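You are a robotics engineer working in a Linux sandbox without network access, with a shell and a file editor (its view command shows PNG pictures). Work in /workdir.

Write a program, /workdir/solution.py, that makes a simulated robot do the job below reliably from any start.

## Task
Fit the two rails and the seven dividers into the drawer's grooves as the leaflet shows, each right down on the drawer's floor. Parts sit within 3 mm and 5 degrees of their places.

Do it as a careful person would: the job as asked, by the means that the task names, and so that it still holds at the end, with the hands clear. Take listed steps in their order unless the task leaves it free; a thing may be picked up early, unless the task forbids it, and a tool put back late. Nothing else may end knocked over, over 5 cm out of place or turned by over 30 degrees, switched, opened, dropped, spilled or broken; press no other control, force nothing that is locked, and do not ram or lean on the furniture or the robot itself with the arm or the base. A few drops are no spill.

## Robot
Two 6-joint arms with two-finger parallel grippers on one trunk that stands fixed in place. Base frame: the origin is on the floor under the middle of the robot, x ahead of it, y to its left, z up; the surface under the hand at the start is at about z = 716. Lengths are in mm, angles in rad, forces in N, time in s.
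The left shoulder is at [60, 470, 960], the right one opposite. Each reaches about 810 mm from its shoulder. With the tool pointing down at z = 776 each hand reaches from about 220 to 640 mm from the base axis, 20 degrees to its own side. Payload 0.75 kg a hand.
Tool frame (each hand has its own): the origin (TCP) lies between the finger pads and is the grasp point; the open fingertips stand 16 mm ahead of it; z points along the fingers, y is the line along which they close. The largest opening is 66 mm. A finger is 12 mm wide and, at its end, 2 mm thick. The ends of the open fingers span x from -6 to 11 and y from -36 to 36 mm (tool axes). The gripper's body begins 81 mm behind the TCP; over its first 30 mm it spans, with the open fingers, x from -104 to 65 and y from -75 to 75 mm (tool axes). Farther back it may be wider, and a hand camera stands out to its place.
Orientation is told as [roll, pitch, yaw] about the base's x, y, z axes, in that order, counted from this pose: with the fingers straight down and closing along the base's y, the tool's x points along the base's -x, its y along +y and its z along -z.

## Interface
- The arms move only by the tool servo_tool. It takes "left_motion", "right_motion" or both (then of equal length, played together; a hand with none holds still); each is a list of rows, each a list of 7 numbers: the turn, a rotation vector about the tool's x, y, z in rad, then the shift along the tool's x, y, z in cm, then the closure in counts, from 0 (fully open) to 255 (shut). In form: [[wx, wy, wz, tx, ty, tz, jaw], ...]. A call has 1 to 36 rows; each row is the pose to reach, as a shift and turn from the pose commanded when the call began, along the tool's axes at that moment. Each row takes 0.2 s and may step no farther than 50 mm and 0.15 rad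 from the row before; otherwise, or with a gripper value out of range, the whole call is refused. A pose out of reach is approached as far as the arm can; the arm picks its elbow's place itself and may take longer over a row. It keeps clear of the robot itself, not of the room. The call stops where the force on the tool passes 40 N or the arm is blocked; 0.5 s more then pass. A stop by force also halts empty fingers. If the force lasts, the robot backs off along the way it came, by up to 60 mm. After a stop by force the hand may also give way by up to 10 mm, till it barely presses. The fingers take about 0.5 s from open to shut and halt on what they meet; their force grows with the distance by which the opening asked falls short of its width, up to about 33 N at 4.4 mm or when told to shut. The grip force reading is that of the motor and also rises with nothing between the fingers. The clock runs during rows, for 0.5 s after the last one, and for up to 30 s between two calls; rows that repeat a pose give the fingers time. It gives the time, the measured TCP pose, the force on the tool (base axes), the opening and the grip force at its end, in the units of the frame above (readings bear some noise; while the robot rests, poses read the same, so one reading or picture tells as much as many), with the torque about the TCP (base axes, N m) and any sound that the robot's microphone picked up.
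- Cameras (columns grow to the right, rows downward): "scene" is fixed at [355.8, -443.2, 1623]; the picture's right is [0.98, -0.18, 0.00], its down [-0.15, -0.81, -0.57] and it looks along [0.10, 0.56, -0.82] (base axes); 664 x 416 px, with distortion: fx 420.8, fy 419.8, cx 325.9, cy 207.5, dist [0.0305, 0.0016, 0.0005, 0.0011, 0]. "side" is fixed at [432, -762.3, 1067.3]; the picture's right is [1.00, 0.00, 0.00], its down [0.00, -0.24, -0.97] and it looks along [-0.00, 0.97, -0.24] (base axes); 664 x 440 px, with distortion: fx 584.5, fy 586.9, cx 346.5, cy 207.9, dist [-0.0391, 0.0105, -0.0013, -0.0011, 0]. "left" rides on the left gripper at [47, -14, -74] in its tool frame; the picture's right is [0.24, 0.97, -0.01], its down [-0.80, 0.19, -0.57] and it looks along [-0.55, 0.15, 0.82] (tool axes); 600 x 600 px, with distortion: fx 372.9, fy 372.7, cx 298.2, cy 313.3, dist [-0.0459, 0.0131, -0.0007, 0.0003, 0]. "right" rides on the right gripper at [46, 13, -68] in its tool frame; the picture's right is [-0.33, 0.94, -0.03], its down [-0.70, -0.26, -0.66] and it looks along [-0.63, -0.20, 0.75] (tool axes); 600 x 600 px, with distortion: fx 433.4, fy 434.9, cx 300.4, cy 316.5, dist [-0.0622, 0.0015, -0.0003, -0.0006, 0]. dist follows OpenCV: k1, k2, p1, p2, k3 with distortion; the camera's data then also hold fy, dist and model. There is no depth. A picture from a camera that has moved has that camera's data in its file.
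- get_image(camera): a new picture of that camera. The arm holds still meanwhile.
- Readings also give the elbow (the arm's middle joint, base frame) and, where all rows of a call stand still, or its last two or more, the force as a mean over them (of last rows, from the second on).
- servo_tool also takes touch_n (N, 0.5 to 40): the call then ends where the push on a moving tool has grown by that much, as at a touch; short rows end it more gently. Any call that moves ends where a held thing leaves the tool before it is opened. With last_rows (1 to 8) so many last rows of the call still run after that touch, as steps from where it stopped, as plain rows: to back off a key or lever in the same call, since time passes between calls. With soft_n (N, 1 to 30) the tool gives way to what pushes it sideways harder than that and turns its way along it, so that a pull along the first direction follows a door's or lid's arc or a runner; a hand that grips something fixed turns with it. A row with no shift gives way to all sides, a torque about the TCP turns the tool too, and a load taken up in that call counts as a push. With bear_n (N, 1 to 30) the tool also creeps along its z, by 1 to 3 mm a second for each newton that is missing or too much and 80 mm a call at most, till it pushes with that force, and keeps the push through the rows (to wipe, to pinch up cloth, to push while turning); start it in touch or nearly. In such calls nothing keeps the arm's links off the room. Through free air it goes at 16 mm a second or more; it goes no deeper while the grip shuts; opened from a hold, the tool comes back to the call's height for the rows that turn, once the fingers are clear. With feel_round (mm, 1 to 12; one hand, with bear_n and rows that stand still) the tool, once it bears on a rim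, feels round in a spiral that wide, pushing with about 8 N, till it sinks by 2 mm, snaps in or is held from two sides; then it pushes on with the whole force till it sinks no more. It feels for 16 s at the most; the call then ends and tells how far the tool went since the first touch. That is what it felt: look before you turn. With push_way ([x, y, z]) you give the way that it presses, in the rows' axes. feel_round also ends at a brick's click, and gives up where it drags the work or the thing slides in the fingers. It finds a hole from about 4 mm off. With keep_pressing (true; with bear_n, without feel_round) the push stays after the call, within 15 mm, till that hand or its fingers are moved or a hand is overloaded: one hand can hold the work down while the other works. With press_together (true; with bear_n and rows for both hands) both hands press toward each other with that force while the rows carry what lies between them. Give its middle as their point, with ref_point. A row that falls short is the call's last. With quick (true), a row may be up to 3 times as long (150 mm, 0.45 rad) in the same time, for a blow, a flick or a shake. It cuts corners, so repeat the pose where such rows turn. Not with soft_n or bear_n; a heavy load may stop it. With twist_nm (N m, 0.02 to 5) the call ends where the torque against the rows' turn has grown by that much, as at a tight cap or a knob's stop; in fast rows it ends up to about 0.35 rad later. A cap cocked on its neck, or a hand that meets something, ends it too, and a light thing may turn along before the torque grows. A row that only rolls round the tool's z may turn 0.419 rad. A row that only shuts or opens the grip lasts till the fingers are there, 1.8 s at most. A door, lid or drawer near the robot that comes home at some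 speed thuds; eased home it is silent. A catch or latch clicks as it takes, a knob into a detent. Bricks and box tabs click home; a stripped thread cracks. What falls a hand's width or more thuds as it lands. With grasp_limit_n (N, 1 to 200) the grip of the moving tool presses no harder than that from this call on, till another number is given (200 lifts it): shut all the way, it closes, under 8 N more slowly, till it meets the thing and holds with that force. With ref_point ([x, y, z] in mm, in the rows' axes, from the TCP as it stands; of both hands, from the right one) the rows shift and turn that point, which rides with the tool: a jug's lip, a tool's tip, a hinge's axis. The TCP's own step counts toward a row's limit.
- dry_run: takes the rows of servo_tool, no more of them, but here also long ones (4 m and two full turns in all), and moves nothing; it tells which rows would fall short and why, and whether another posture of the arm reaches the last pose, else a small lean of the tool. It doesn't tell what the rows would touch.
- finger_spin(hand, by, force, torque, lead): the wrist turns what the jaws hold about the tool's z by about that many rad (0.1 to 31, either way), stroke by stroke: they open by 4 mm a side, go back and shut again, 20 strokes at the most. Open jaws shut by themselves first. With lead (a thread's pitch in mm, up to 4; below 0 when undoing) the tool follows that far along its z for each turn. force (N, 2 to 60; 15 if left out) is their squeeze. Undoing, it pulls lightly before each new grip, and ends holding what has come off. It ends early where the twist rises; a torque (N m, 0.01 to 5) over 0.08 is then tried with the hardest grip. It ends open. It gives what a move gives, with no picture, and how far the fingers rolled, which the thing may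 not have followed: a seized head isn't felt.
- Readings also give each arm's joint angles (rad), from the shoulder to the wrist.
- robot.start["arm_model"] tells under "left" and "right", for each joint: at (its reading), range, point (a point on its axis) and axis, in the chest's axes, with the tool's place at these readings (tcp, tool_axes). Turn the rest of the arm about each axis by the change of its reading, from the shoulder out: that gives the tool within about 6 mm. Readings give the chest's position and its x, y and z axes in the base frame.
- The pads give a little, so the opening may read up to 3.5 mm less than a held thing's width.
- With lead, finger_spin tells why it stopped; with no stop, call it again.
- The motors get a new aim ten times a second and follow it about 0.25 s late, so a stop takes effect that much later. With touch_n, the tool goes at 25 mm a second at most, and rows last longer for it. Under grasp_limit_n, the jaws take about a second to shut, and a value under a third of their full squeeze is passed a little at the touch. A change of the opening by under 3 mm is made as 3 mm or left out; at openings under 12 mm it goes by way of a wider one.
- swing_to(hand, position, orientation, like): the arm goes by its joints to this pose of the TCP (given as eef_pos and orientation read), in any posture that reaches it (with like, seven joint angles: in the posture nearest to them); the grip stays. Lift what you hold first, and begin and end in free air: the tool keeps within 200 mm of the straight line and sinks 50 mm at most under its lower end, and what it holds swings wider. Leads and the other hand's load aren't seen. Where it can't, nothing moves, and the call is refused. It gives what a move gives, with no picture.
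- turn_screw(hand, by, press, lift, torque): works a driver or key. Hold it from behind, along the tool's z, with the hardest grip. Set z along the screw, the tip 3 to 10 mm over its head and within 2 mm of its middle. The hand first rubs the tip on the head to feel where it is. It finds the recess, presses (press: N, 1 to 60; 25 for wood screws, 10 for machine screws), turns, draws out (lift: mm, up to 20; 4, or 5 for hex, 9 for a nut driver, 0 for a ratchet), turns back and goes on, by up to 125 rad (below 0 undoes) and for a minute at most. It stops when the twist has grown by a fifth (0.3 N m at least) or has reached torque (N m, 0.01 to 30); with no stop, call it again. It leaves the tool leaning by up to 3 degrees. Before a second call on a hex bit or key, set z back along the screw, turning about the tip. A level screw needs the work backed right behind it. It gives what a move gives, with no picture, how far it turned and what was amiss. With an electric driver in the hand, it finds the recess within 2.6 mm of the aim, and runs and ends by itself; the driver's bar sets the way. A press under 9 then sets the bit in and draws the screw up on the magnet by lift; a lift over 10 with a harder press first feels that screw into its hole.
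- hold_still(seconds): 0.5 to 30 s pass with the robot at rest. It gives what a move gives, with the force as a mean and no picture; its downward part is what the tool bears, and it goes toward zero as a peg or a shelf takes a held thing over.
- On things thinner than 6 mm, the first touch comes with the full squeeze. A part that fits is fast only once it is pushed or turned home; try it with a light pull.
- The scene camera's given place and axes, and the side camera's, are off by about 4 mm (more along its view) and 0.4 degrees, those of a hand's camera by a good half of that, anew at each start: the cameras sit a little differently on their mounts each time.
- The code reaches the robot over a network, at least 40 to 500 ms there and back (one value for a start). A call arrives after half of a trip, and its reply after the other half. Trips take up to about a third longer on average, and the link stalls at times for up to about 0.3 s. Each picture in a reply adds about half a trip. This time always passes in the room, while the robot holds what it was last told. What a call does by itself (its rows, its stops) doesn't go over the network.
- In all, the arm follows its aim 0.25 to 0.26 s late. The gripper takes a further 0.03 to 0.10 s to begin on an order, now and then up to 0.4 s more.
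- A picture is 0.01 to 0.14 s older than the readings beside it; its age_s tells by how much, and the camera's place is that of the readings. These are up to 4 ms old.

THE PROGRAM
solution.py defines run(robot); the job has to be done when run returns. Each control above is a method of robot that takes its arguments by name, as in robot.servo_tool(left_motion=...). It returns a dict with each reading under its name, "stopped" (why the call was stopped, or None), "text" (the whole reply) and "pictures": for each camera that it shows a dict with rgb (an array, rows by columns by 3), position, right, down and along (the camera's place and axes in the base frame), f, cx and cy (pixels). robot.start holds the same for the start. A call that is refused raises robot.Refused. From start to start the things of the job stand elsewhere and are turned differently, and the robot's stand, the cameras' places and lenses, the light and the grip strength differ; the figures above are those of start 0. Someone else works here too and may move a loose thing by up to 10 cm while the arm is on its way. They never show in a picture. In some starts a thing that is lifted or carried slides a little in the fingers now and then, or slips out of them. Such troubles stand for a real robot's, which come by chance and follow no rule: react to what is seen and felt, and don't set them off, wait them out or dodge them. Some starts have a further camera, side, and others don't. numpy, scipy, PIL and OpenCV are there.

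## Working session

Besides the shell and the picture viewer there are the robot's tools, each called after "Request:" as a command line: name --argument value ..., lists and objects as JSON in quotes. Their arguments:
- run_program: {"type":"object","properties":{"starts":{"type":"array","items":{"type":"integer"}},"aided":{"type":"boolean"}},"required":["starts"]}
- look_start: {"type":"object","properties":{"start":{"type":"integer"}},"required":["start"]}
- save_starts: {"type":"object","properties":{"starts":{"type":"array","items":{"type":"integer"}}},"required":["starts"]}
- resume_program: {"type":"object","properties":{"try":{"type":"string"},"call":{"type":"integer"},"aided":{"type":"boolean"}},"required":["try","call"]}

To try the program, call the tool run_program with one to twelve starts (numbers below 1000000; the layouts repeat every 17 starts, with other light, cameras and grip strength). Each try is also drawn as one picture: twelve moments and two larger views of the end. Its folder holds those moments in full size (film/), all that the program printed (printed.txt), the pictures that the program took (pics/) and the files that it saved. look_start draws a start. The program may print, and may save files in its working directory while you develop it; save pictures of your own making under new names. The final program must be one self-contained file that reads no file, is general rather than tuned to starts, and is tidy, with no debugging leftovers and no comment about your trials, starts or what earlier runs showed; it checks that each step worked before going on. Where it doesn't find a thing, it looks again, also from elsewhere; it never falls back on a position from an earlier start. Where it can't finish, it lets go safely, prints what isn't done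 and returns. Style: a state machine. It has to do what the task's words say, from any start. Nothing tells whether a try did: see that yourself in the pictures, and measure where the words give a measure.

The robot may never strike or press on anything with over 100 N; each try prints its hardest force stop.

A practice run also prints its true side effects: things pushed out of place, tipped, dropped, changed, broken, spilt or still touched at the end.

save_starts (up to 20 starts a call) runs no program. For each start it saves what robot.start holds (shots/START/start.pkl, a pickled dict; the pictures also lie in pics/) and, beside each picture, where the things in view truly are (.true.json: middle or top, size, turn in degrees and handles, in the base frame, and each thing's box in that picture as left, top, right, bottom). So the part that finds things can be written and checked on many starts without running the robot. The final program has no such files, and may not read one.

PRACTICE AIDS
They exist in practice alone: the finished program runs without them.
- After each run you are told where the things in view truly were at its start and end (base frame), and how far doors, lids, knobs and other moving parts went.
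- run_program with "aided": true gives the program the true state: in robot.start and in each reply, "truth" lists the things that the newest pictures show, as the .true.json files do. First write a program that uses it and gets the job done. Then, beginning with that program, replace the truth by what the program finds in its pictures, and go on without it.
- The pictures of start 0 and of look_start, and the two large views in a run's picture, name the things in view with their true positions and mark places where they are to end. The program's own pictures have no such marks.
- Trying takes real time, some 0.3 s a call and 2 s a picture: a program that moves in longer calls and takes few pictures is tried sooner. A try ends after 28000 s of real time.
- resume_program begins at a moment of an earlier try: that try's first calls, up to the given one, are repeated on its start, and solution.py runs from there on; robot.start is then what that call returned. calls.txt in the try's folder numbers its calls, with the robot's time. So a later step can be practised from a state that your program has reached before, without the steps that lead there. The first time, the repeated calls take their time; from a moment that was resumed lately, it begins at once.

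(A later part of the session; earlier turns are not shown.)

View /workdir/view/scenes0.png

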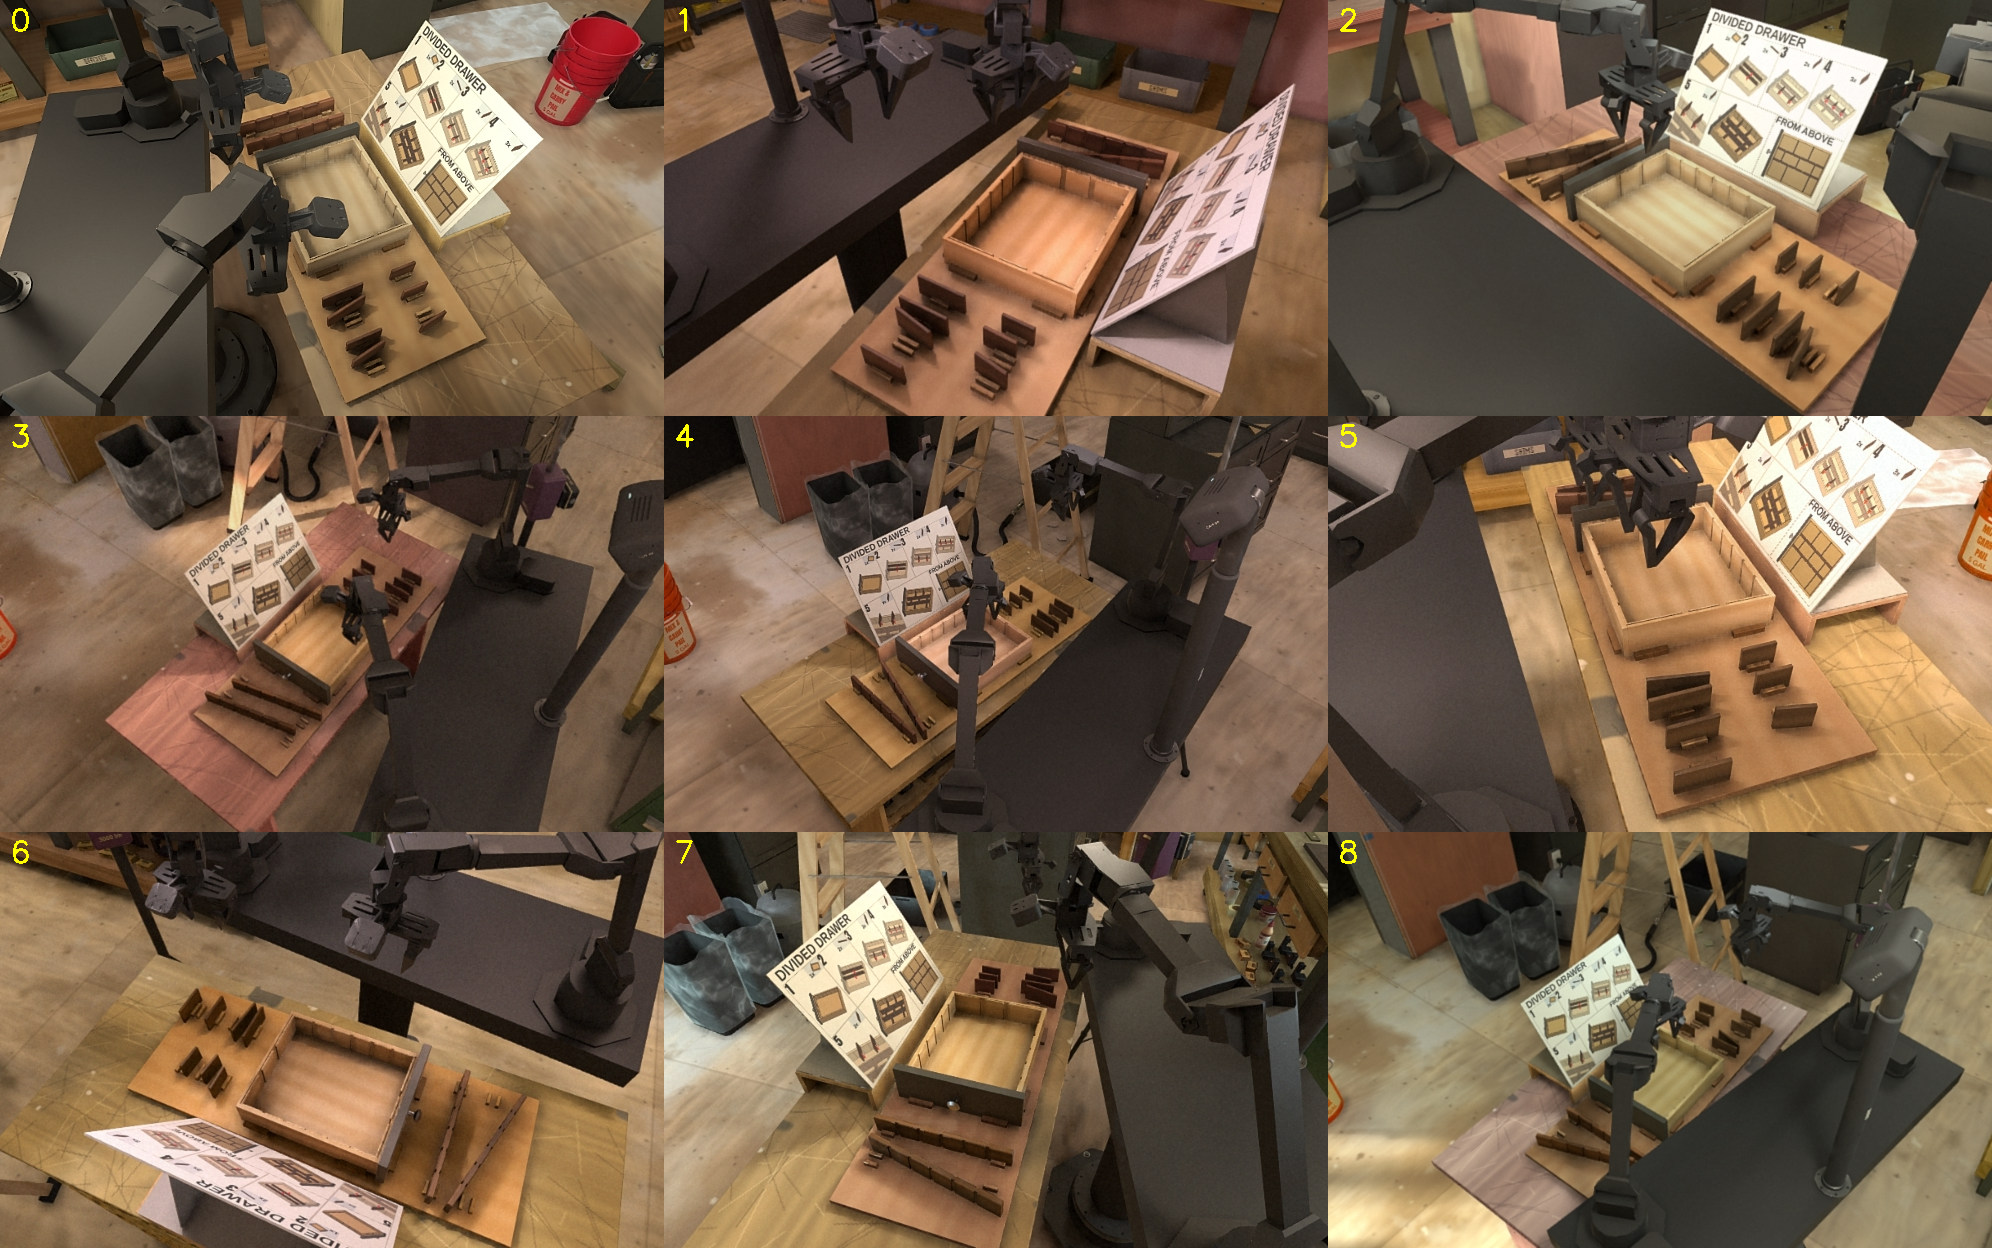

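View /workdir/view/scenes1.png

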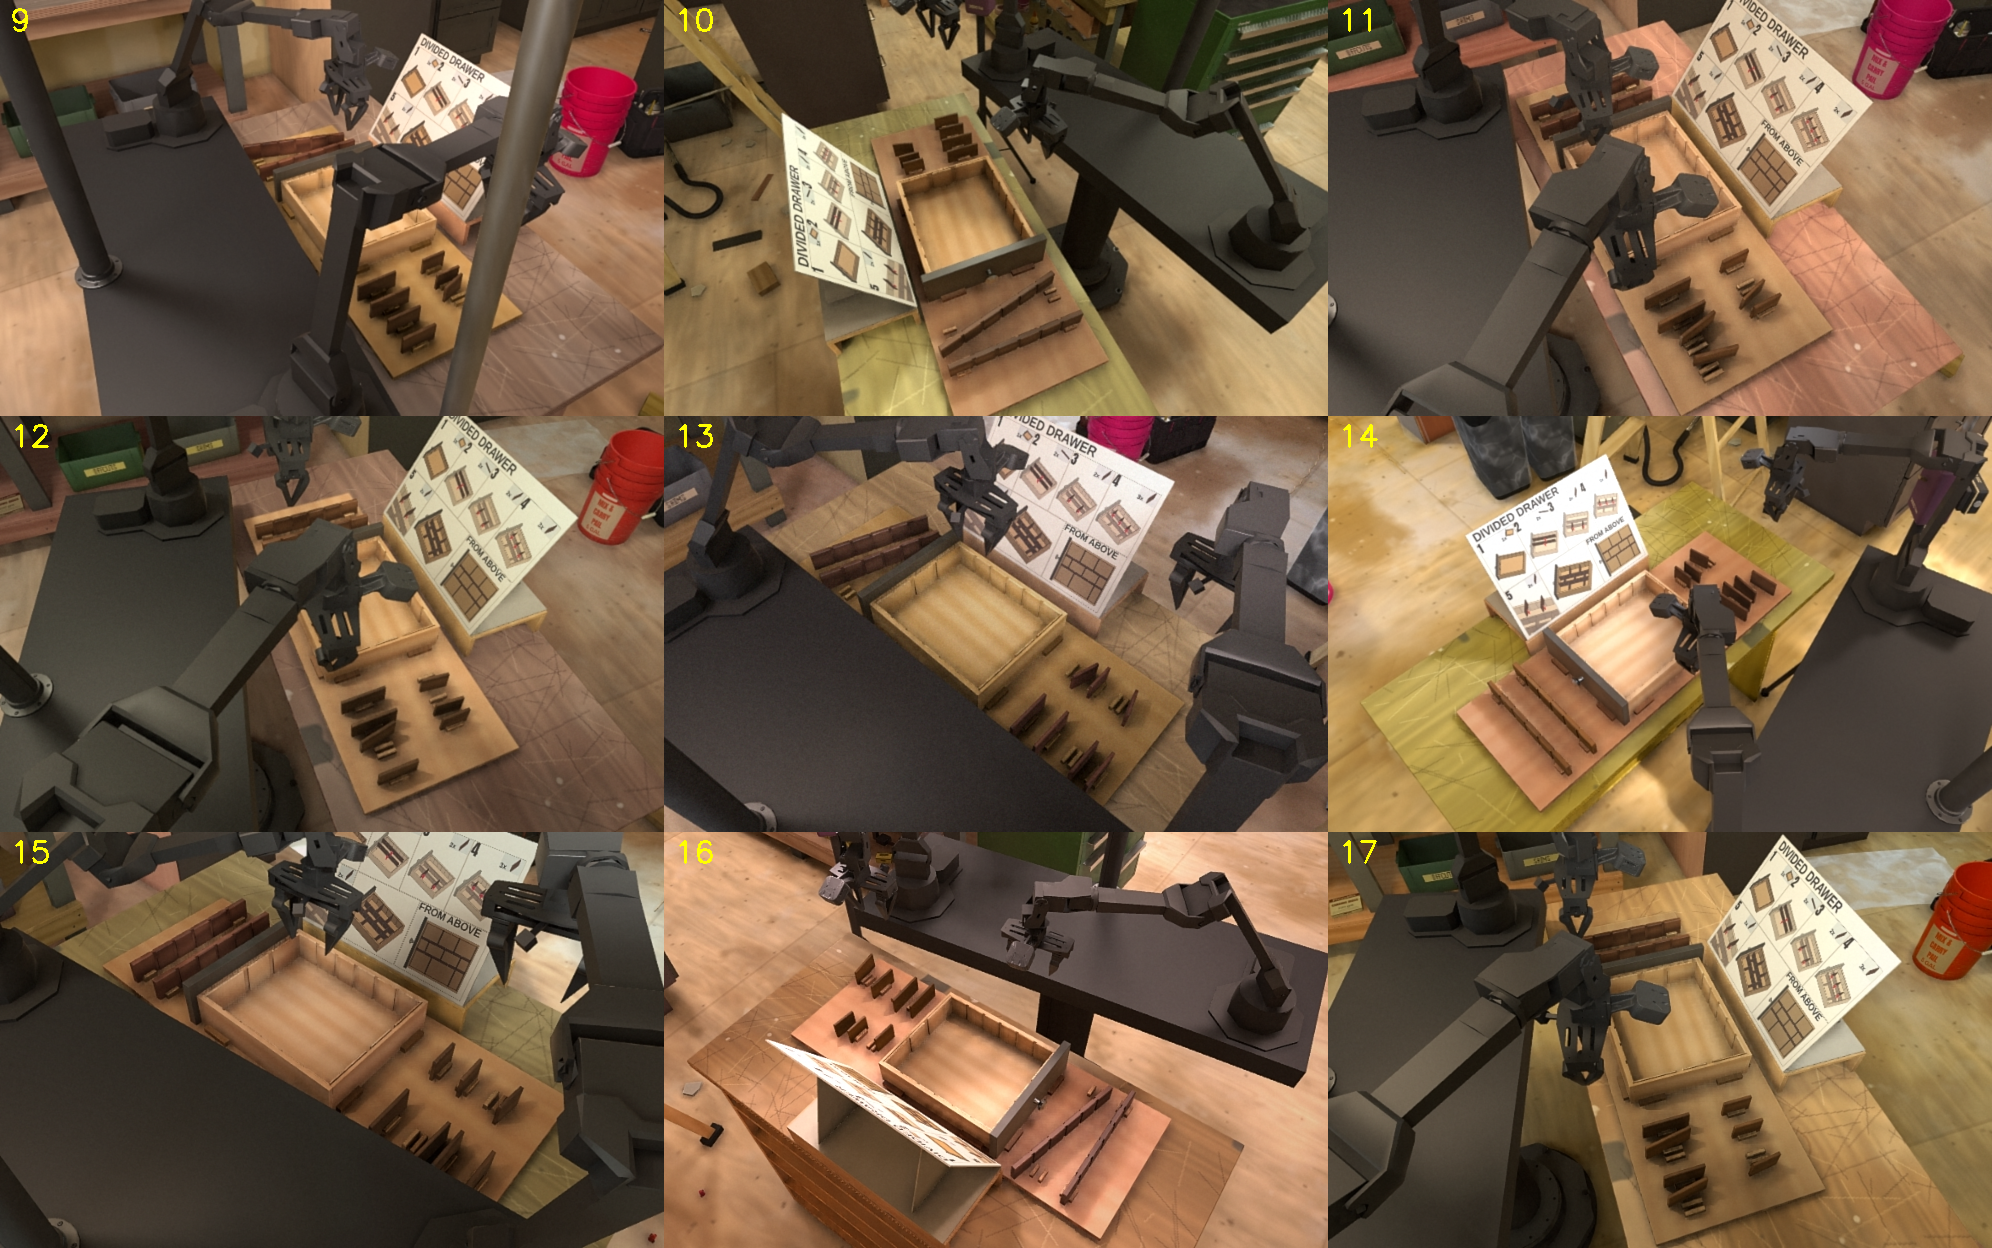

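```bash
cd /workdir; mkdir -p dev; cat > dev/kit0.py <<'EOF'
import numpy as np, pickle, time, os
from scipy.spatial.transform import Rotation as Rot
R0=np.diag([-1.,1.,-1.])
def rpy2R(o): return Rot.from_euler('xyz',o).as_matrix()@R0
def R2rpy(R): return Rot.from_matrix(R@R0).as_euler('xyz')
class Bot:
    def __init__(s,robot):
        s.r=robot; s.last=robot.start; s.log=[]
        s.cmd={h:(np.array(s.last[h+'_eef_pos'],float),rpy2R(s.last[h+'_orientation'])) for h in('left','right')}
        s.jaw={'left':0,'right':0}
    def meas(s,h): return np.array(s.last[h+'_eef_pos'],float),rpy2R(s.last[h+'_orientation'])
    def move(s,h,p,o=None,jaw=None,step=30,hold=0,**kw):
        p0,Rc=s.cmd[h]; R=Rc if o is None else rpy2R(o)
        if jaw is not None: s.jaw[h]=jaw
        d=Rc.T@(np.array(p,float)-p0); w=Rot.from_matrix(Rc.T@R).as_rotvec()
        n=int(max(1,np.ceil(np.linalg.norm(d)/step),np.ceil(np.linalg.norm(w)/0.1)))
        rows=[[*(w*k/n),*(d*k/n/10),s.jaw[h]] for k in range(1,n+1)]
        rows+= [rows[-1]]*hold
        rows=[[float(x) for x in r] for r in rows]
        t=time.time()
        s.last=s.r.servo_tool(**{h+'_motion':rows},**kw)
        s.cmd[h]=(np.array(p,float),R)
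        m,Rm=s.meas(h)
        print(h,'cmd',np.round(p,1),np.round(R2rpy(R),3),'err',np.round(m-p,1),np.round(Rot.from_matrix(Rm@R.T).as_rotvec(),3),'F',s.last[h+'_ft_force'],'w',s.last[h+'_grip_width'],'stop',s.last['stopped'],'t',s.last['time'],'pics',list(s.last.get('pictures',{})),round(time.time()-t,1))
        return s.last
    def snap(s,cam,tag=''):
        t=time.time()
        r=s.r.get_image(camera=cam)
        s.log.append((tag,cam,r,dict(s.last,pictures=None)))
        print('snap',len(s.log)-1,tag,cam,round(time.time()-t,1))
        return r
    def save(s): pickle.dump(s.log,open('log.pkl','wb'))
EOF
cat dev/kit0.py > solution.py; cat >> solution.py <<'EOF'
def run(robot):
    b=Bot(robot)
    print([x for x in dir(robot) if not x.startswith('_')])
    r=b.move('left',[420,170,1000],[0,-0.35,0.23]); print(r['text'])
    r=b.snap('left','leaflet'); print(r['text'], list(r))
    b.move('left',[520,190,990],[0,-0.35,0.23]); b.snap('left','leaflet')
    b.move('left',[560,200,1070],[0,-0.35,0.23]); b.snap('left','leaflet')
    b.move('left',[400,150,930],[0,0.3,0.23]); b.snap('left','drawer')
    b.move('left',[520,190,850],[0,0.0,0.23]); b.snap('left','drawer')
    b.move('left',[500,80,850],[0,0.0,-1.34]); b.snap('left','drawer')
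    b.move('left',[479,157,900],[0,0.0,-1.34]); b.snap('left','drawer')
    b.move('left',[380,430,900],[0,0.3,0.23]); b.snap('left','rails')
    b.move('left',[400,540,830],[0,0.0,-1.34]); b.snap('left','rails')
    b.move('left',[300,520,820],[0,0.2,-1.34]); b.snap('left','rails')
    b.move('right',[460,-150,880],[0,0.3,0.23]); b.snap('right','div')
    b.move('right',[420,-130,820],[0,0.0,0.23]); b.snap('right','div')
    b.save()
EOF
```

```text
(no output)
```

Request:
run_program --starts '[0]' --aided true

```text
start 0: the program ran to its end; ended at 33 s after 24 calls; force stops 0; side effects: none; picture: runs/002_start0/film.png
truly, at the start (base frame, mm): grooved rail middle [419.0, 415.0, 754.0], turned -167.0 degrees; grooved rail middle [403.0, 485.0, 754.0], turned -167.0 degrees; long divider middle [452.0, -91.0, 754.0], turned 103.0 degrees; long divider middle [453.0, -127.0, 754.0], turned 113.0 degrees; short divider middle [598.0, -57.0, 754.0], turned 103.0 degrees; short divider middle [610.0, -109.0, 754.0], turned 103.0 degrees; short divider middle [627.0, -183.0, 754.0], turned 110.0 degrees; medium divider middle [476.0, -194.0, 754.0], turned 103.0 degrees; medium divider middle [479.0, -224.0, 754.0], turned 112.0 degrees; cutlery drawer middle [474.0, 179.0, 778.0], turned -77.0 degrees; drawer job board middle [479.0, 157.0, 729.0], turned -77.0 degrees
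truly, at the end (base frame, mm): grooved rail middle [419.0, 415.0, 754.0], turned -167.0 degrees; grooved rail middle [403.0, 485.0, 754.0], turned -167.0 degrees; long divider middle [452.0, -91.0, 754.0], turned 103.0 degrees; long divider middle [453.0, -127.0, 754.0], turned 113.0 degrees; short divider middle [598.0, -57.0, 754.0], turned 103.0 degrees; short divider middle [610.0, -109.0, 754.0], turned 103.0 degrees; short divider middle [627.0, -183.0, 754.0], turned 110.0 degrees; medium divider middle [476.0, -194.0, 754.0], turned 103.0 degrees; medium divider middle [479.0, -224.0, 754.0], turned 112.0 degrees; drawer job board middle [479.0, 157.0, 729.0], turned -77.0 degrees; cutlery drawer middle [474.0, 179.0, 778.0], turned -77.0 degrees
p_width: 65.9
left_gripper_force: 0.1
left_joint angles: [0.822, 0.251, 0.0, 1.464, -0.307, 1.253, 1.115]
left_elbow: [149.8, 372.9, 1236.2]
right_eef_pos: [317.8, -154.4, 1053.9]
right_orientation: [-0.019, 0.014, 0.003]
right_ft_force: [-1.6, -2.2, -0.7]
right_torque: [0.04, -0.09, 0.04]
right_grip_width: 65.9
right_gripper_force: 0.1
right_joint angles: [0.887, 0.18, 0.0, 1.36, 0.0, 1.625, 0.881]
right_elbow: [131.0, -383.1, 1244.0]
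left joints allow a turn about the tool's z of: [4.189, -1.92]
chest position: [-0.1, -0.0, 959.9]
chest axes: [[1.0, 0.0, 0.0], [0.0, 1.0, 0.0], [0.0, 0.0, 1.0]]
snap 0 leaflet left 1.2
taken ['stopped', 'text', 'taken', 'truth', 'pictures']
left cmd [520 190 990] [-0.   -0.35  0.23] err [-5.7  2.  -0.8] [-0.004  0.008 -0.001] F [-6.6, 5.1, -3.2] w 65.9 stop None t 3.9 pics [] 1.1
snap 1 leaflet left 0.9
left cmd [ 560  200 1070] [-0.   -0.35  0.23] err [-3.1 -0.1 -0.9] [-0.005  0.008 -0.002] F [-10.6, 6.1, -4.6] w 65.9 stop None t 5.7 pics [] 1.0
snap 2 leaflet left 1.2
left cmd [400 150 930] [-0.    0.3   0.23] err [ 2.5 -0.3 -1.4] [0.005 0.008 0.002] F [6.1, -4.3, 1.1] w 65.9 stop None t 8.5 pics [] 1.6
snap 3 drawer left 0.9
left cmd [520 190 850] [0.   0.   0.23] err [-5.1 -2.1  0.2] [-0.003  0.015  0.001] F [-8.1, 5.3, -0.3] w 65.9 stop None t 10.7 pics [] 1.3
snap 4 drawer left 0.8
left cmd [500  80 850] [ 0.    0.   -1.34] err [-0.7  0.1 -0.1] [-0.006  0.006  0.008] F [-9.8, 9.1, -0.1] w 65.9 stop None t 15.1 pics [] 2.9
snap 5 drawer left 0.9
left cmd [479 157 900] [ 0.    0.   -1.34] err [-2.4 -3.1 -9.7] [0.002 0.015 0.001] F [9.1, -6.9, 0.0] w 65.9 stop None t 17.1 pics [] 1.1
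snap 6 drawer left 1.1
left cmd [380 430 900] [-0.    0.3   0.23] err [-0.2 -4.2 -4.8] [-0.016  0.012 -0.01 ] F [6.6, -0.2, -1.0] w 65.9 stop None t 21.5 pics [] 2.7
snap 7 rails left 0.8
left cmd [400 540 830] [ 0.    0.   -1.34] err [ 1.8 -5.7 -0.9] [-0.018 -0.004  0.003] F [1.3, -0.5, 2.3] w 65.9 stop None t 26.0 pics [] 2.6
snap 8 rails left 1.1
left cmd [300 520 820] [ 0.    0.2  -1.34] err [ 1.9 -4.2 -2.5] [-0.024  0.006  0.005] F [3.7, 0.2, -1.4] w 65.9 stop None t 28.0 pics [] 1.2
snap 9 rails left 0.8
right cmd [ 460 -150  880] [-0.    0.3   0.23] err [ 0.1 -2.1 -2.4] [-0.005  0.003 -0.004] F [-10.6, -7.3, -1.0] w 65.9 stop None t 30.8 pics [] 1.9
snap 10 div right 0.9
right cmd [ 420 -130  820] [0.   0.   0.23] err [ 1.6 -0.3 -8.1] [-0.009  0.021  0.006] F [6.8, 6.4, -3.5] w 65.9 stop None t 32.6 pics [] 1.1
snap 11 div right 0.8
```

```bash
cd /workdir; ls runs/002_start0 runs/002_start0/pics | head -60; head -12 runs/002_start0/printed.txt; head -5 runs/002_start0/calls.txt | cut -c1-300; cat > dev/mont.py <<'EOF'
import sys,cv2,numpy as np
def mont(ims,cols,out,scale=1):
    ims=[cv2.resize(i,None,fx=scale,fy=scale,interpolation=cv2.INTER_AREA if scale<1 else cv2.INTER_CUBIC) for i in ims]
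    H=max(i.shape[0] for i in ims);W=max(i.shape[1] for i in ims)
    ims=[cv2.copyMakeBorder(i,0,H-i.shape[0],0,W-i.shape[1],0) for i in ims]
    while len(ims)%cols: ims.append(np.zeros_like(ims[0]))
    cv2.imwrite(out,np.vstack([np.hstack(ims[r:r+cols]) for r in range(0,len(ims),cols)]))
EOF
python3 -c "
import pickle,sys; sys.path.insert(0,'dev')
from mont import *
L=pickle.load(open('runs/002_start0/log.pkl','rb'))
print(L[0][2]['taken'], L[0][2]['truth'][:1])
ims=[l[2]['pictures'][l[1]]['rgb'][:,:,::-1].copy() for l in L]
mont(ims[:6],3,'view/a.png');mont(ims[6:],3,'view/b.png')
"
```

```text
runs/002_start0:
calls.txt
film
film.png
log.pkl
pics
printed.txt
solution.py

runs/002_start0/pics:
000_left.json
000_left.png
000_right.json
000_right.png
000_scene.json
000_scene.png
000_side.json
000_side.png
002_left.json
002_left.png
004_left.json
004_left.png
007_left.json
007_left.png
009_left.json
009_left.png
011_left.json
011_left.png
014_left.json
014_left.png
017_left.json
017_left.png
019_left.json
019_left.png
022_left.json
022_left.png
024_left.json
024_left.png
026_right.json
026_right.png
029_right.json
029_right.png
['Refused', 'start']
left cmd [ 420  170 1000] [-0.   -0.35  0.23] err [-1.3 -1.2  4.7] [-0.012  0.002 -0.007] F [0.4, -0.7, 1.8] w 65.9 stop None t 1.9 pics [] 1.3
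time: 1.9
left_eef_pos: [418.7, 168.8, 1004.7]
left_orientation: [-0.012, -0.345, 0.227]
left_ft_force: [0.4, -0.7, 1.8]
left_torque: [0.04, 0.06, -0.04]
left_grip_width: 65.9
left_gripper_force: 0.1
left_joint angles: [0.822, 0.251, 0.0, 1.464, -0.307, 1.253, 1.115]
left_elbow: [149.8, 372.9, 1236.2]
right_eef_pos: [317.8, -154.4, 1053.9]
1 1.9 s servo_tool
2 2.2 s get_image
3 3.9 s servo_tool
4 4.2 s get_image
5 5.7 s servo_tool
 [{'name': 'grooved rail', 'centre': [419.0, 415.0, 754.0], 'size': [295.0, 12.0, 48.0], 'yaw': -167.0, 'tilt': 0, 'foot_top_z': [730.0, 778.0]}]
```

View /workdir/view/a.png

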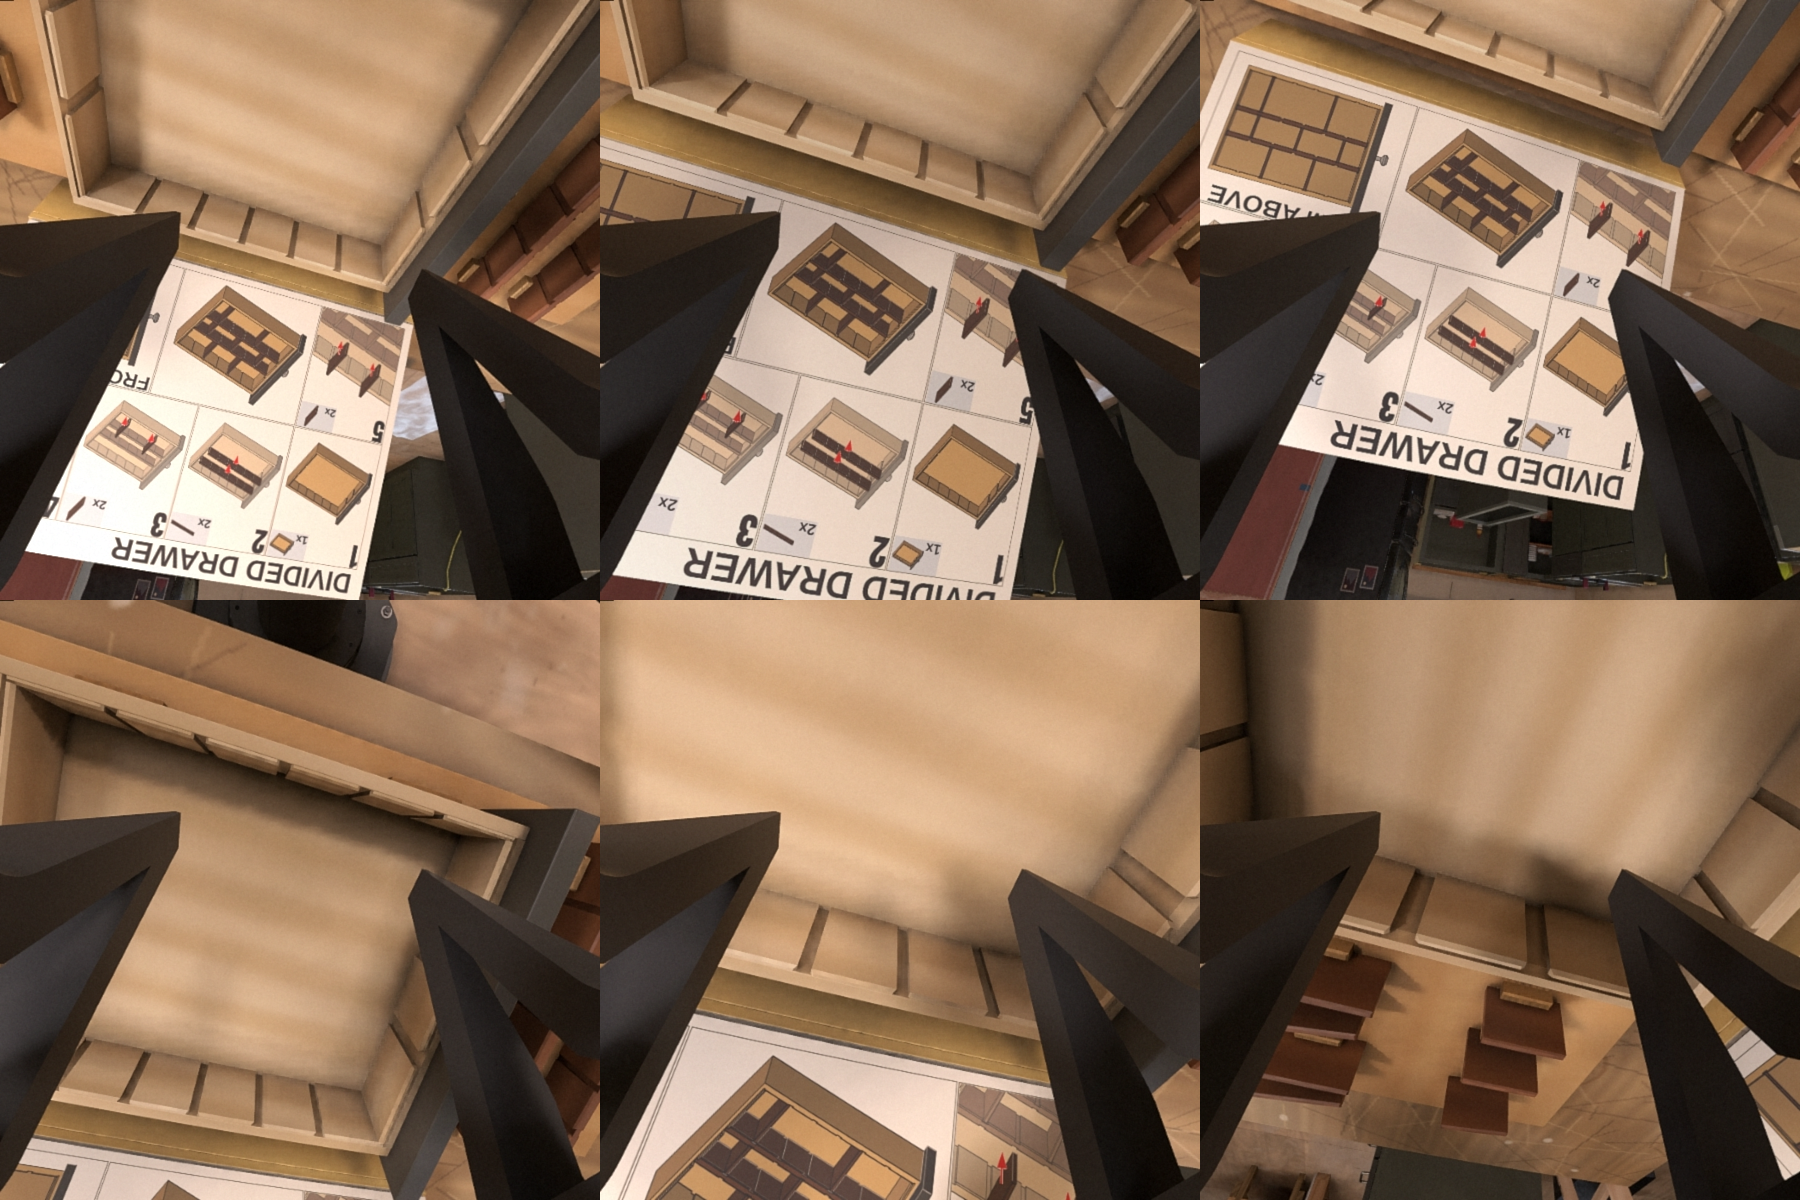

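View /workdir/view/b.png

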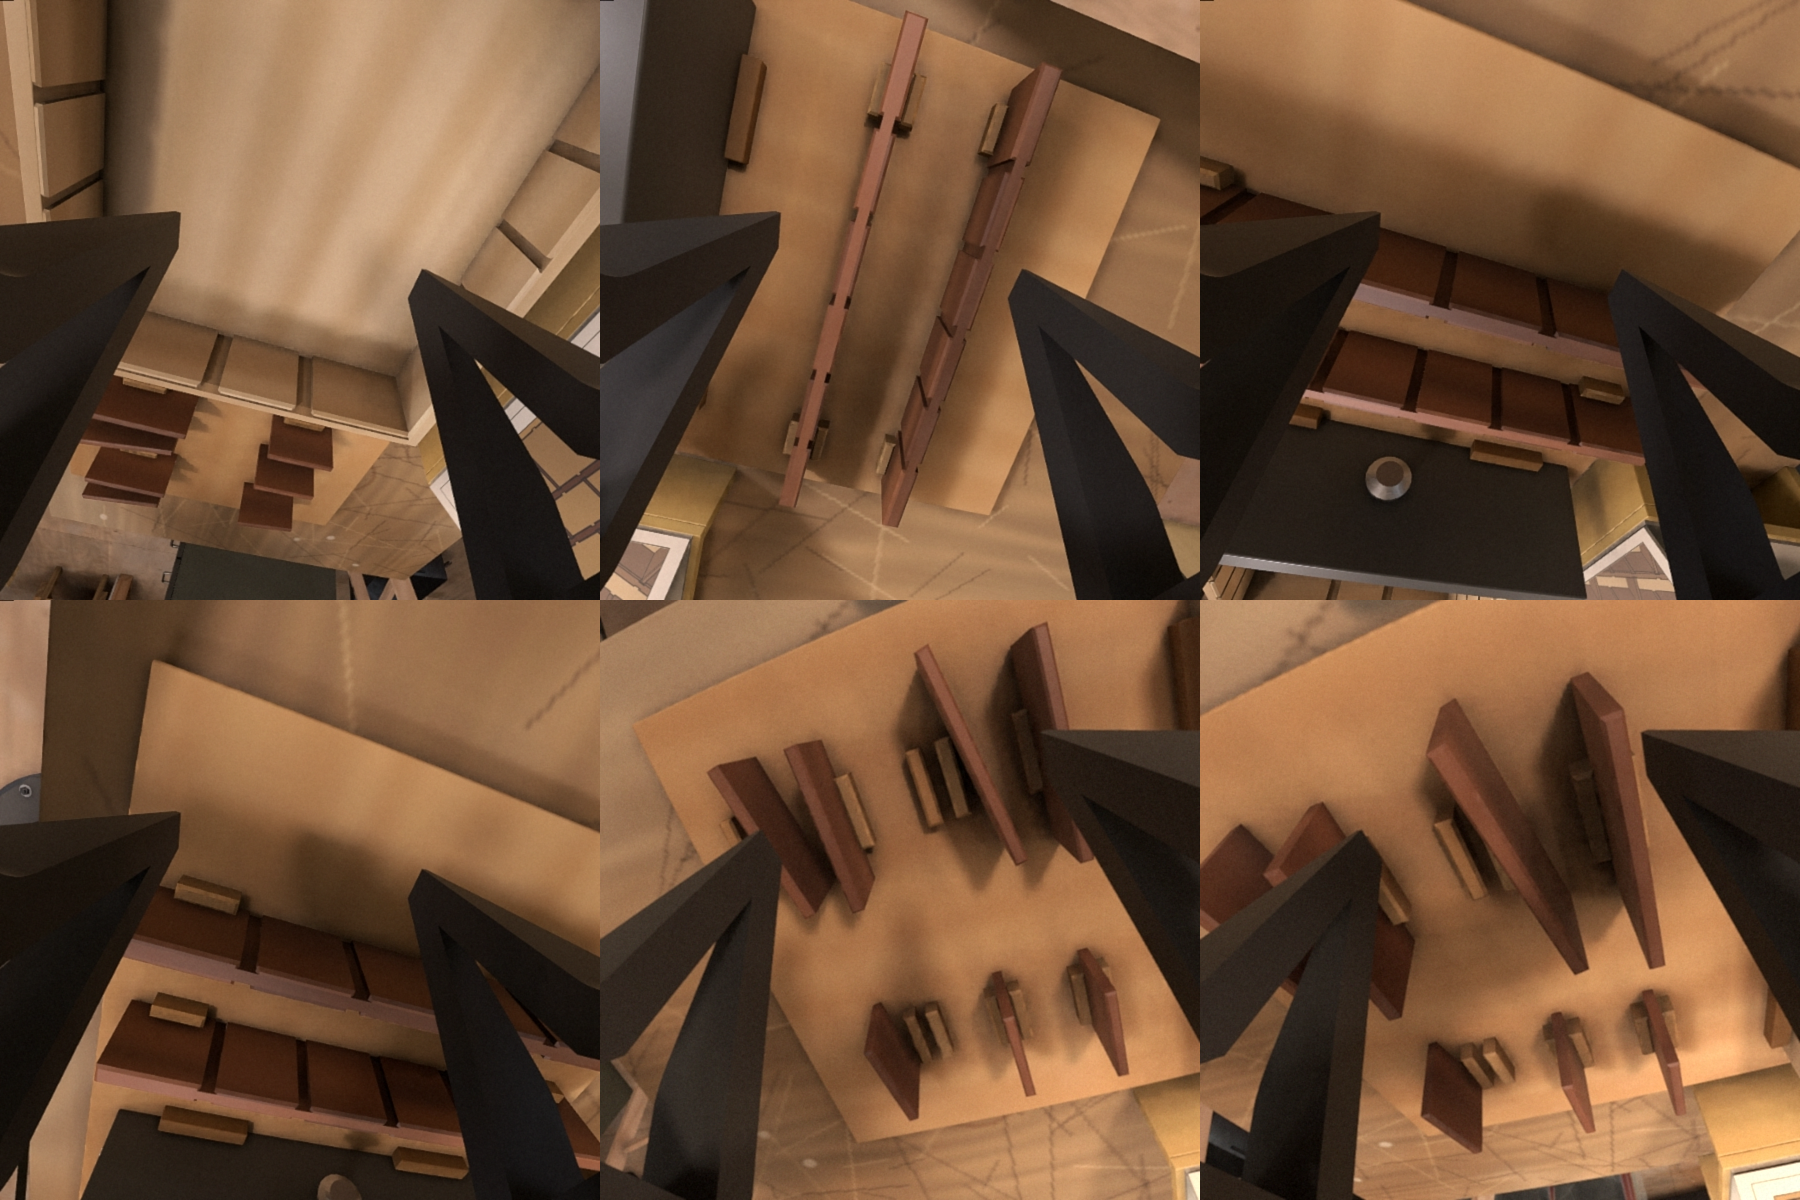

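```bash
cd /workdir; cat > dev/common.py <<'EOF'
import pickle,json,glob,cv2,numpy as np,sys
from mont import mont
def truth(s):
    T={}
    for f in glob.glob(f'/workdir/shots/{s}/pics/*.true.json'):
        for t in json.load(open(f))['things']:
            if 'size' in t: T[(t['name'],tuple(t['centre']))]=t
    return list(T.values())
def start(s): return pickle.load(open(f'/workdir/shots/{s}/start.pkl','rb'))
def proj(p,X):
    X=np.asarray(X,float); sh=X.shape[:-1]
    R=np.array([p['right'],p['down'],p['along']]); c=(X.reshape(-1,3)-p['position'])@R.T
    x=c[:,0]/c[:,2];y=c[:,1]/c[:,2];k1,k2,p1,p2,k3=p['dist'];r2=x*x+y*y;g=1+k1*r2+k2*r2*r2
    return np.stack([p['f']*(x*g+2*p1*x*y+p2*(r2+2*x*x))+p['cx'],p['fy']*(y*g+p1*(r2+2*y*y)+2*p2*x*y)+p['cy']],-1).reshape(*sh,2)
EOF
cat > dev/leaf.py <<'EOF'
from common import *
ims=[]
for s in range(20):
    d=start(s); b=[t for t in truth(s) if 'board' in t['name']][0]
    a=np.radians(b['yaw']+90); n=np.array([np.cos(a),np.sin(a),0]); r=np.array([np.sin(a),-np.cos(a),0])
    c=np.array(b['centre'])+272*n; c[2]=b['foot_top_z'][0]+203
    up=(190*n+[0,0,262]); up/=np.linalg.norm(up)
    U,V=np.meshgrid(np.arange(-230,230,1.),np.arange(180,-180,-1.))
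    X=c+U[...,None]*r+V[...,None]*up
    best=None
    for k,p in d['pictures'].items():
        uv=proj(p,X).astype(np.float32)
        im=cv2.remap(p['rgb'][:,:,::-1].copy(),uv[...,0],uv[...,1],cv2.INTER_CUBIC)
        q=np.array([uv[200,300],uv[200,440],uv[340,440],uv[340,300]])
        sc=cv2.contourArea(q)*(im[200:340,300:440].max(2)>80).mean()**4
        if best is None or sc>best[0]: best=(sc,im,k)
    im=best[1]; cv2.putText(im,f'{s} {best[2]}',(300,25),0,.7,(255,0,0),2); ims.append(im)
mont(ims,4,'/workdir/view/a.png')
EOF
python3 dev/leaf.py
```

```text
(no output)
```

View /workdir/view/a.png

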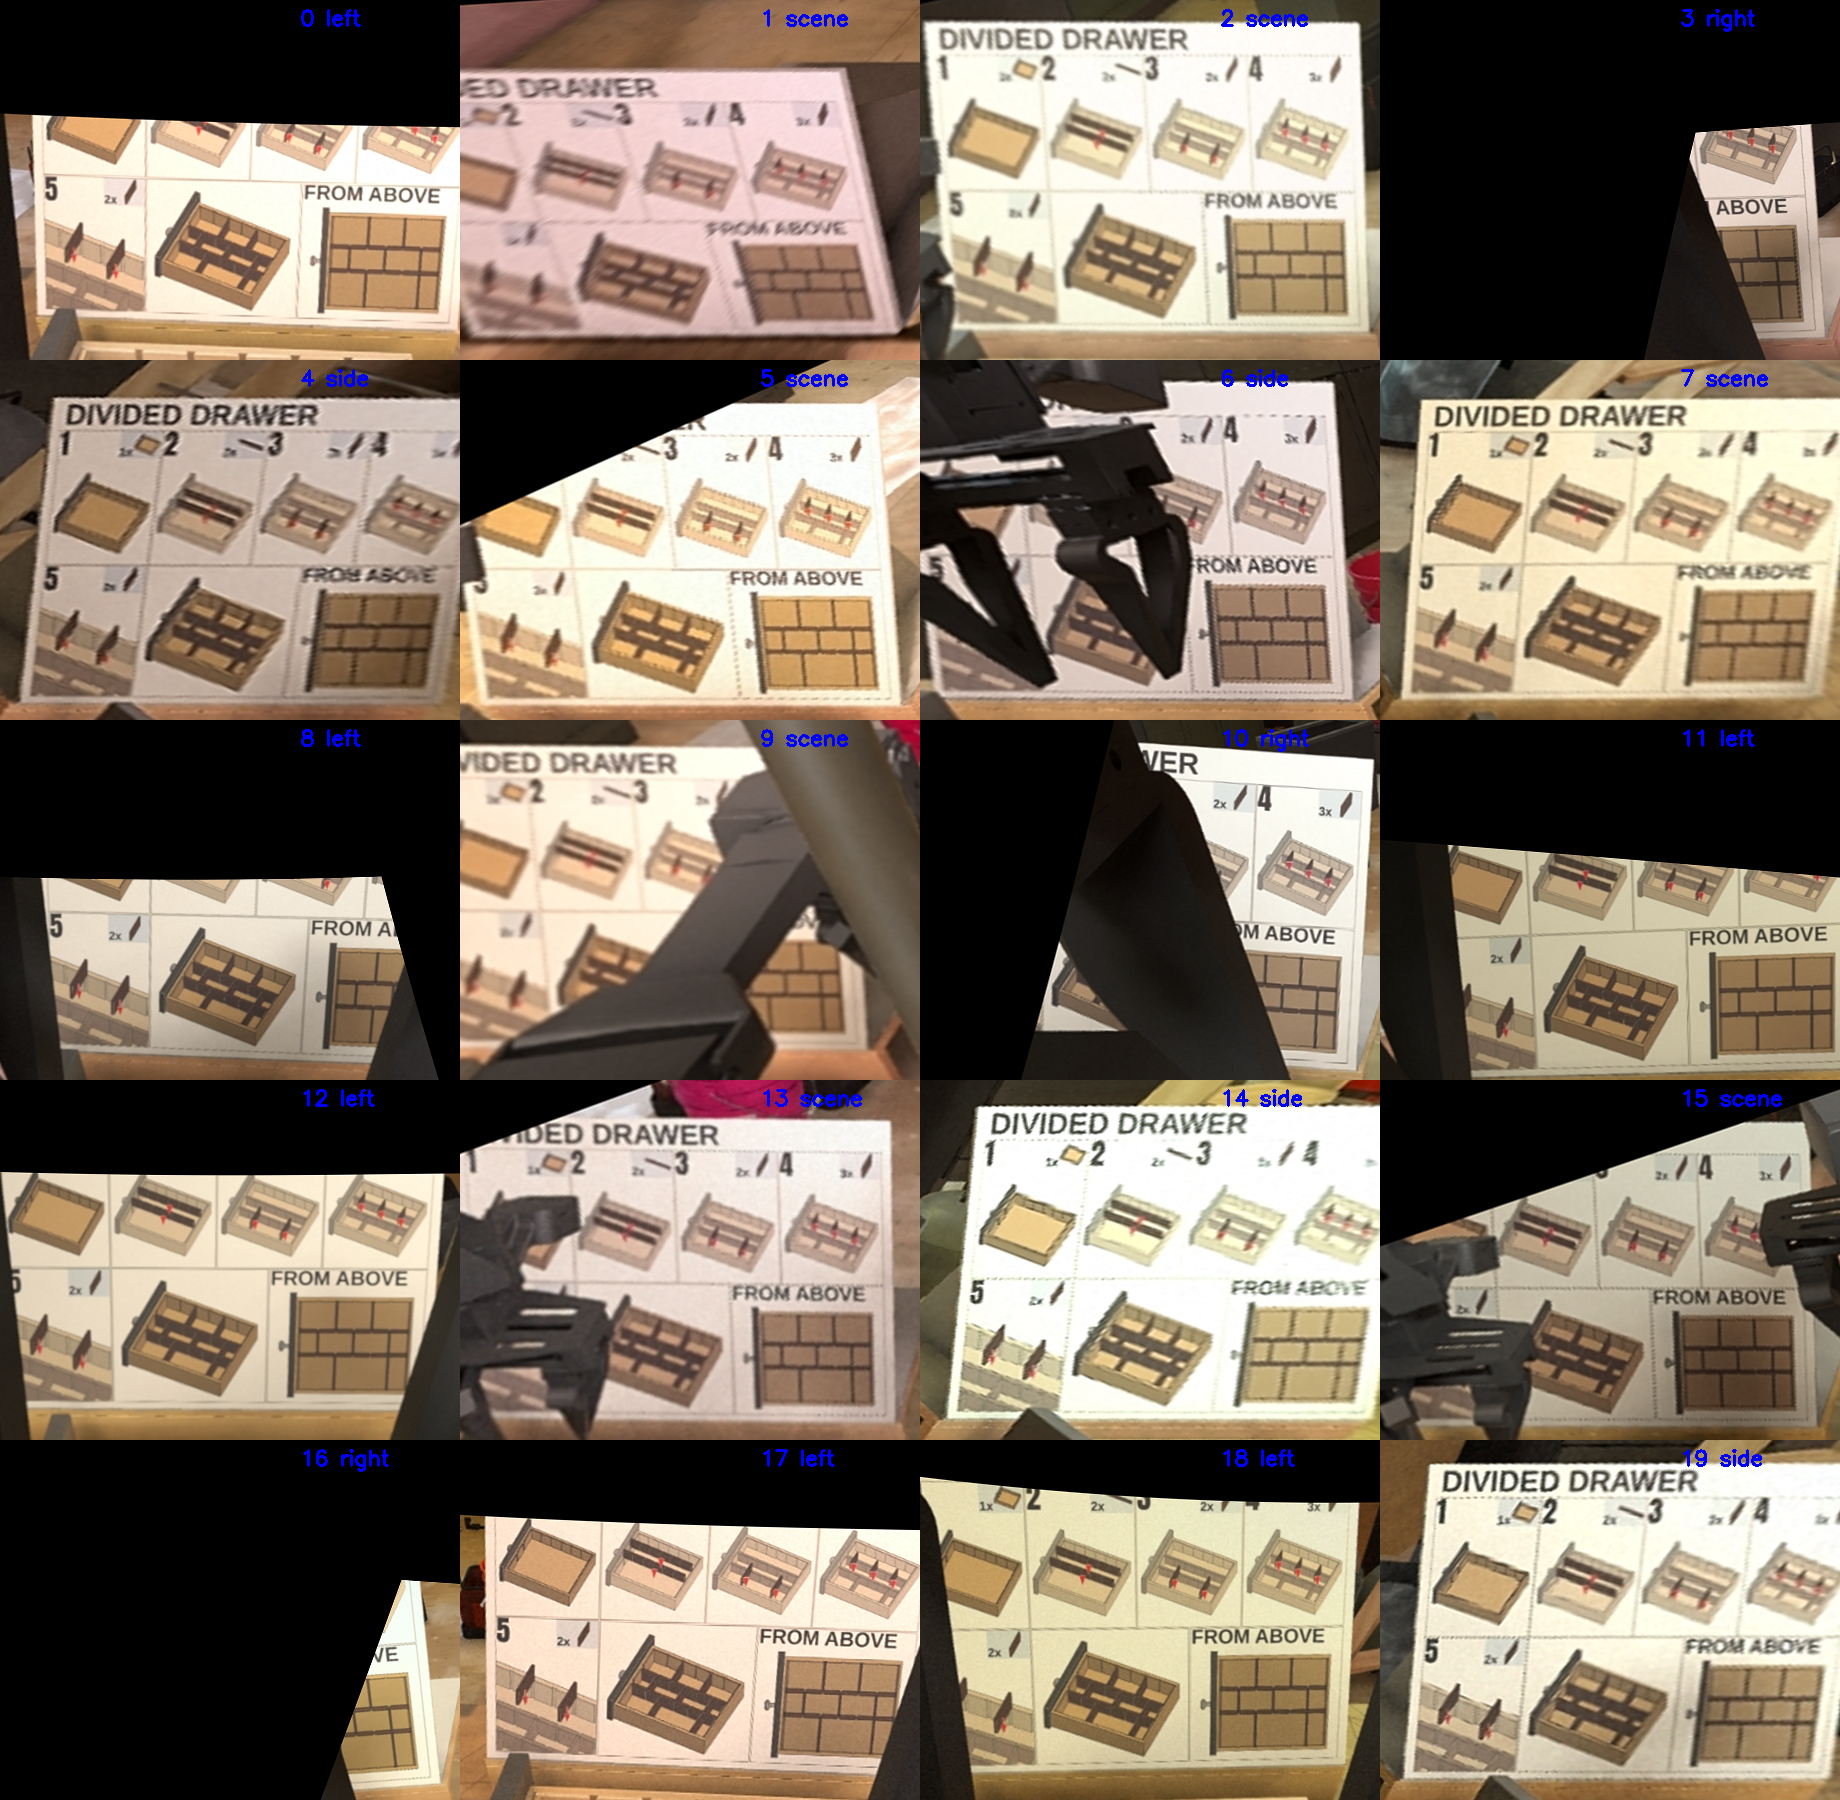

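```bash
cd /workdir; cat dev/kit0.py > solution.py; cat >> solution.py <<'EOF'
def run(robot):
    b=Bot(robot)
    b.move('left',[545,172,826],[0,0.1,0.23]); b.snap('left','farwall')
    b.move('left',[590,182,835],[0,0.5,0.23]); b.snap('left','farwall top')
    b.move('left',[490,30,840],[0,0.5,-1.34]); b.snap('left','endwall top')
    b.move('left',[485,50,800],[0,-0.2,-1.34]); b.snap('left','endwall')
    b.move('left',[485,90,900],[0,-0.2,-1.34])
    b.move('left',[400,480,900],[0,0.4,0.23])
    b.move('left',[320,478,780],[0,0.4,0.23]); b.snap('left','rail top')
    b.move('left',[320,478,850],[0,0.4,0.23])
    b.move('left',[300,520,830],[0,-0.5,-1.34])
    b.move('left',[300,495,770],[0,-0.5,-1.34]); b.snap('left','rail side')
    b.move('left',[300,520,900],[0,-0.5,-1.34])
    b.move('right',[627,-183,850],[0,0,0.35]); b.snap('right','above')
    b.move('right',[627,-183,775],[0,0,0.35],step=10); b.snap('right','around')
    b.move('right',[627,-183,775],[0,0,0.35],jaw=255,hold=3); b.snap('right','shut')
    b.move('right',[627,-183,900],[0,0,0.35]); 
    b.move('right',[450,-50,920],[0,0,0]); b.snap('right','held')
    b.move('left',[450,60,915],[0,-0.9,-1.57]); b.snap('left','held side')
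    b.move('right',[450,-50,920],[0,0,-1.57]); b.snap('left','held edge')
    b.move('left',[430,330,930],[0,0,-1.34])
    b.move('right',[480,100,900],[0,0,0.23])
    b.move('right',[490,110,840],[0,0,0.23]); b.snap('right','over'); b.snap('left','watch')
    b.save()
EOF
```

```text
(no output)
```

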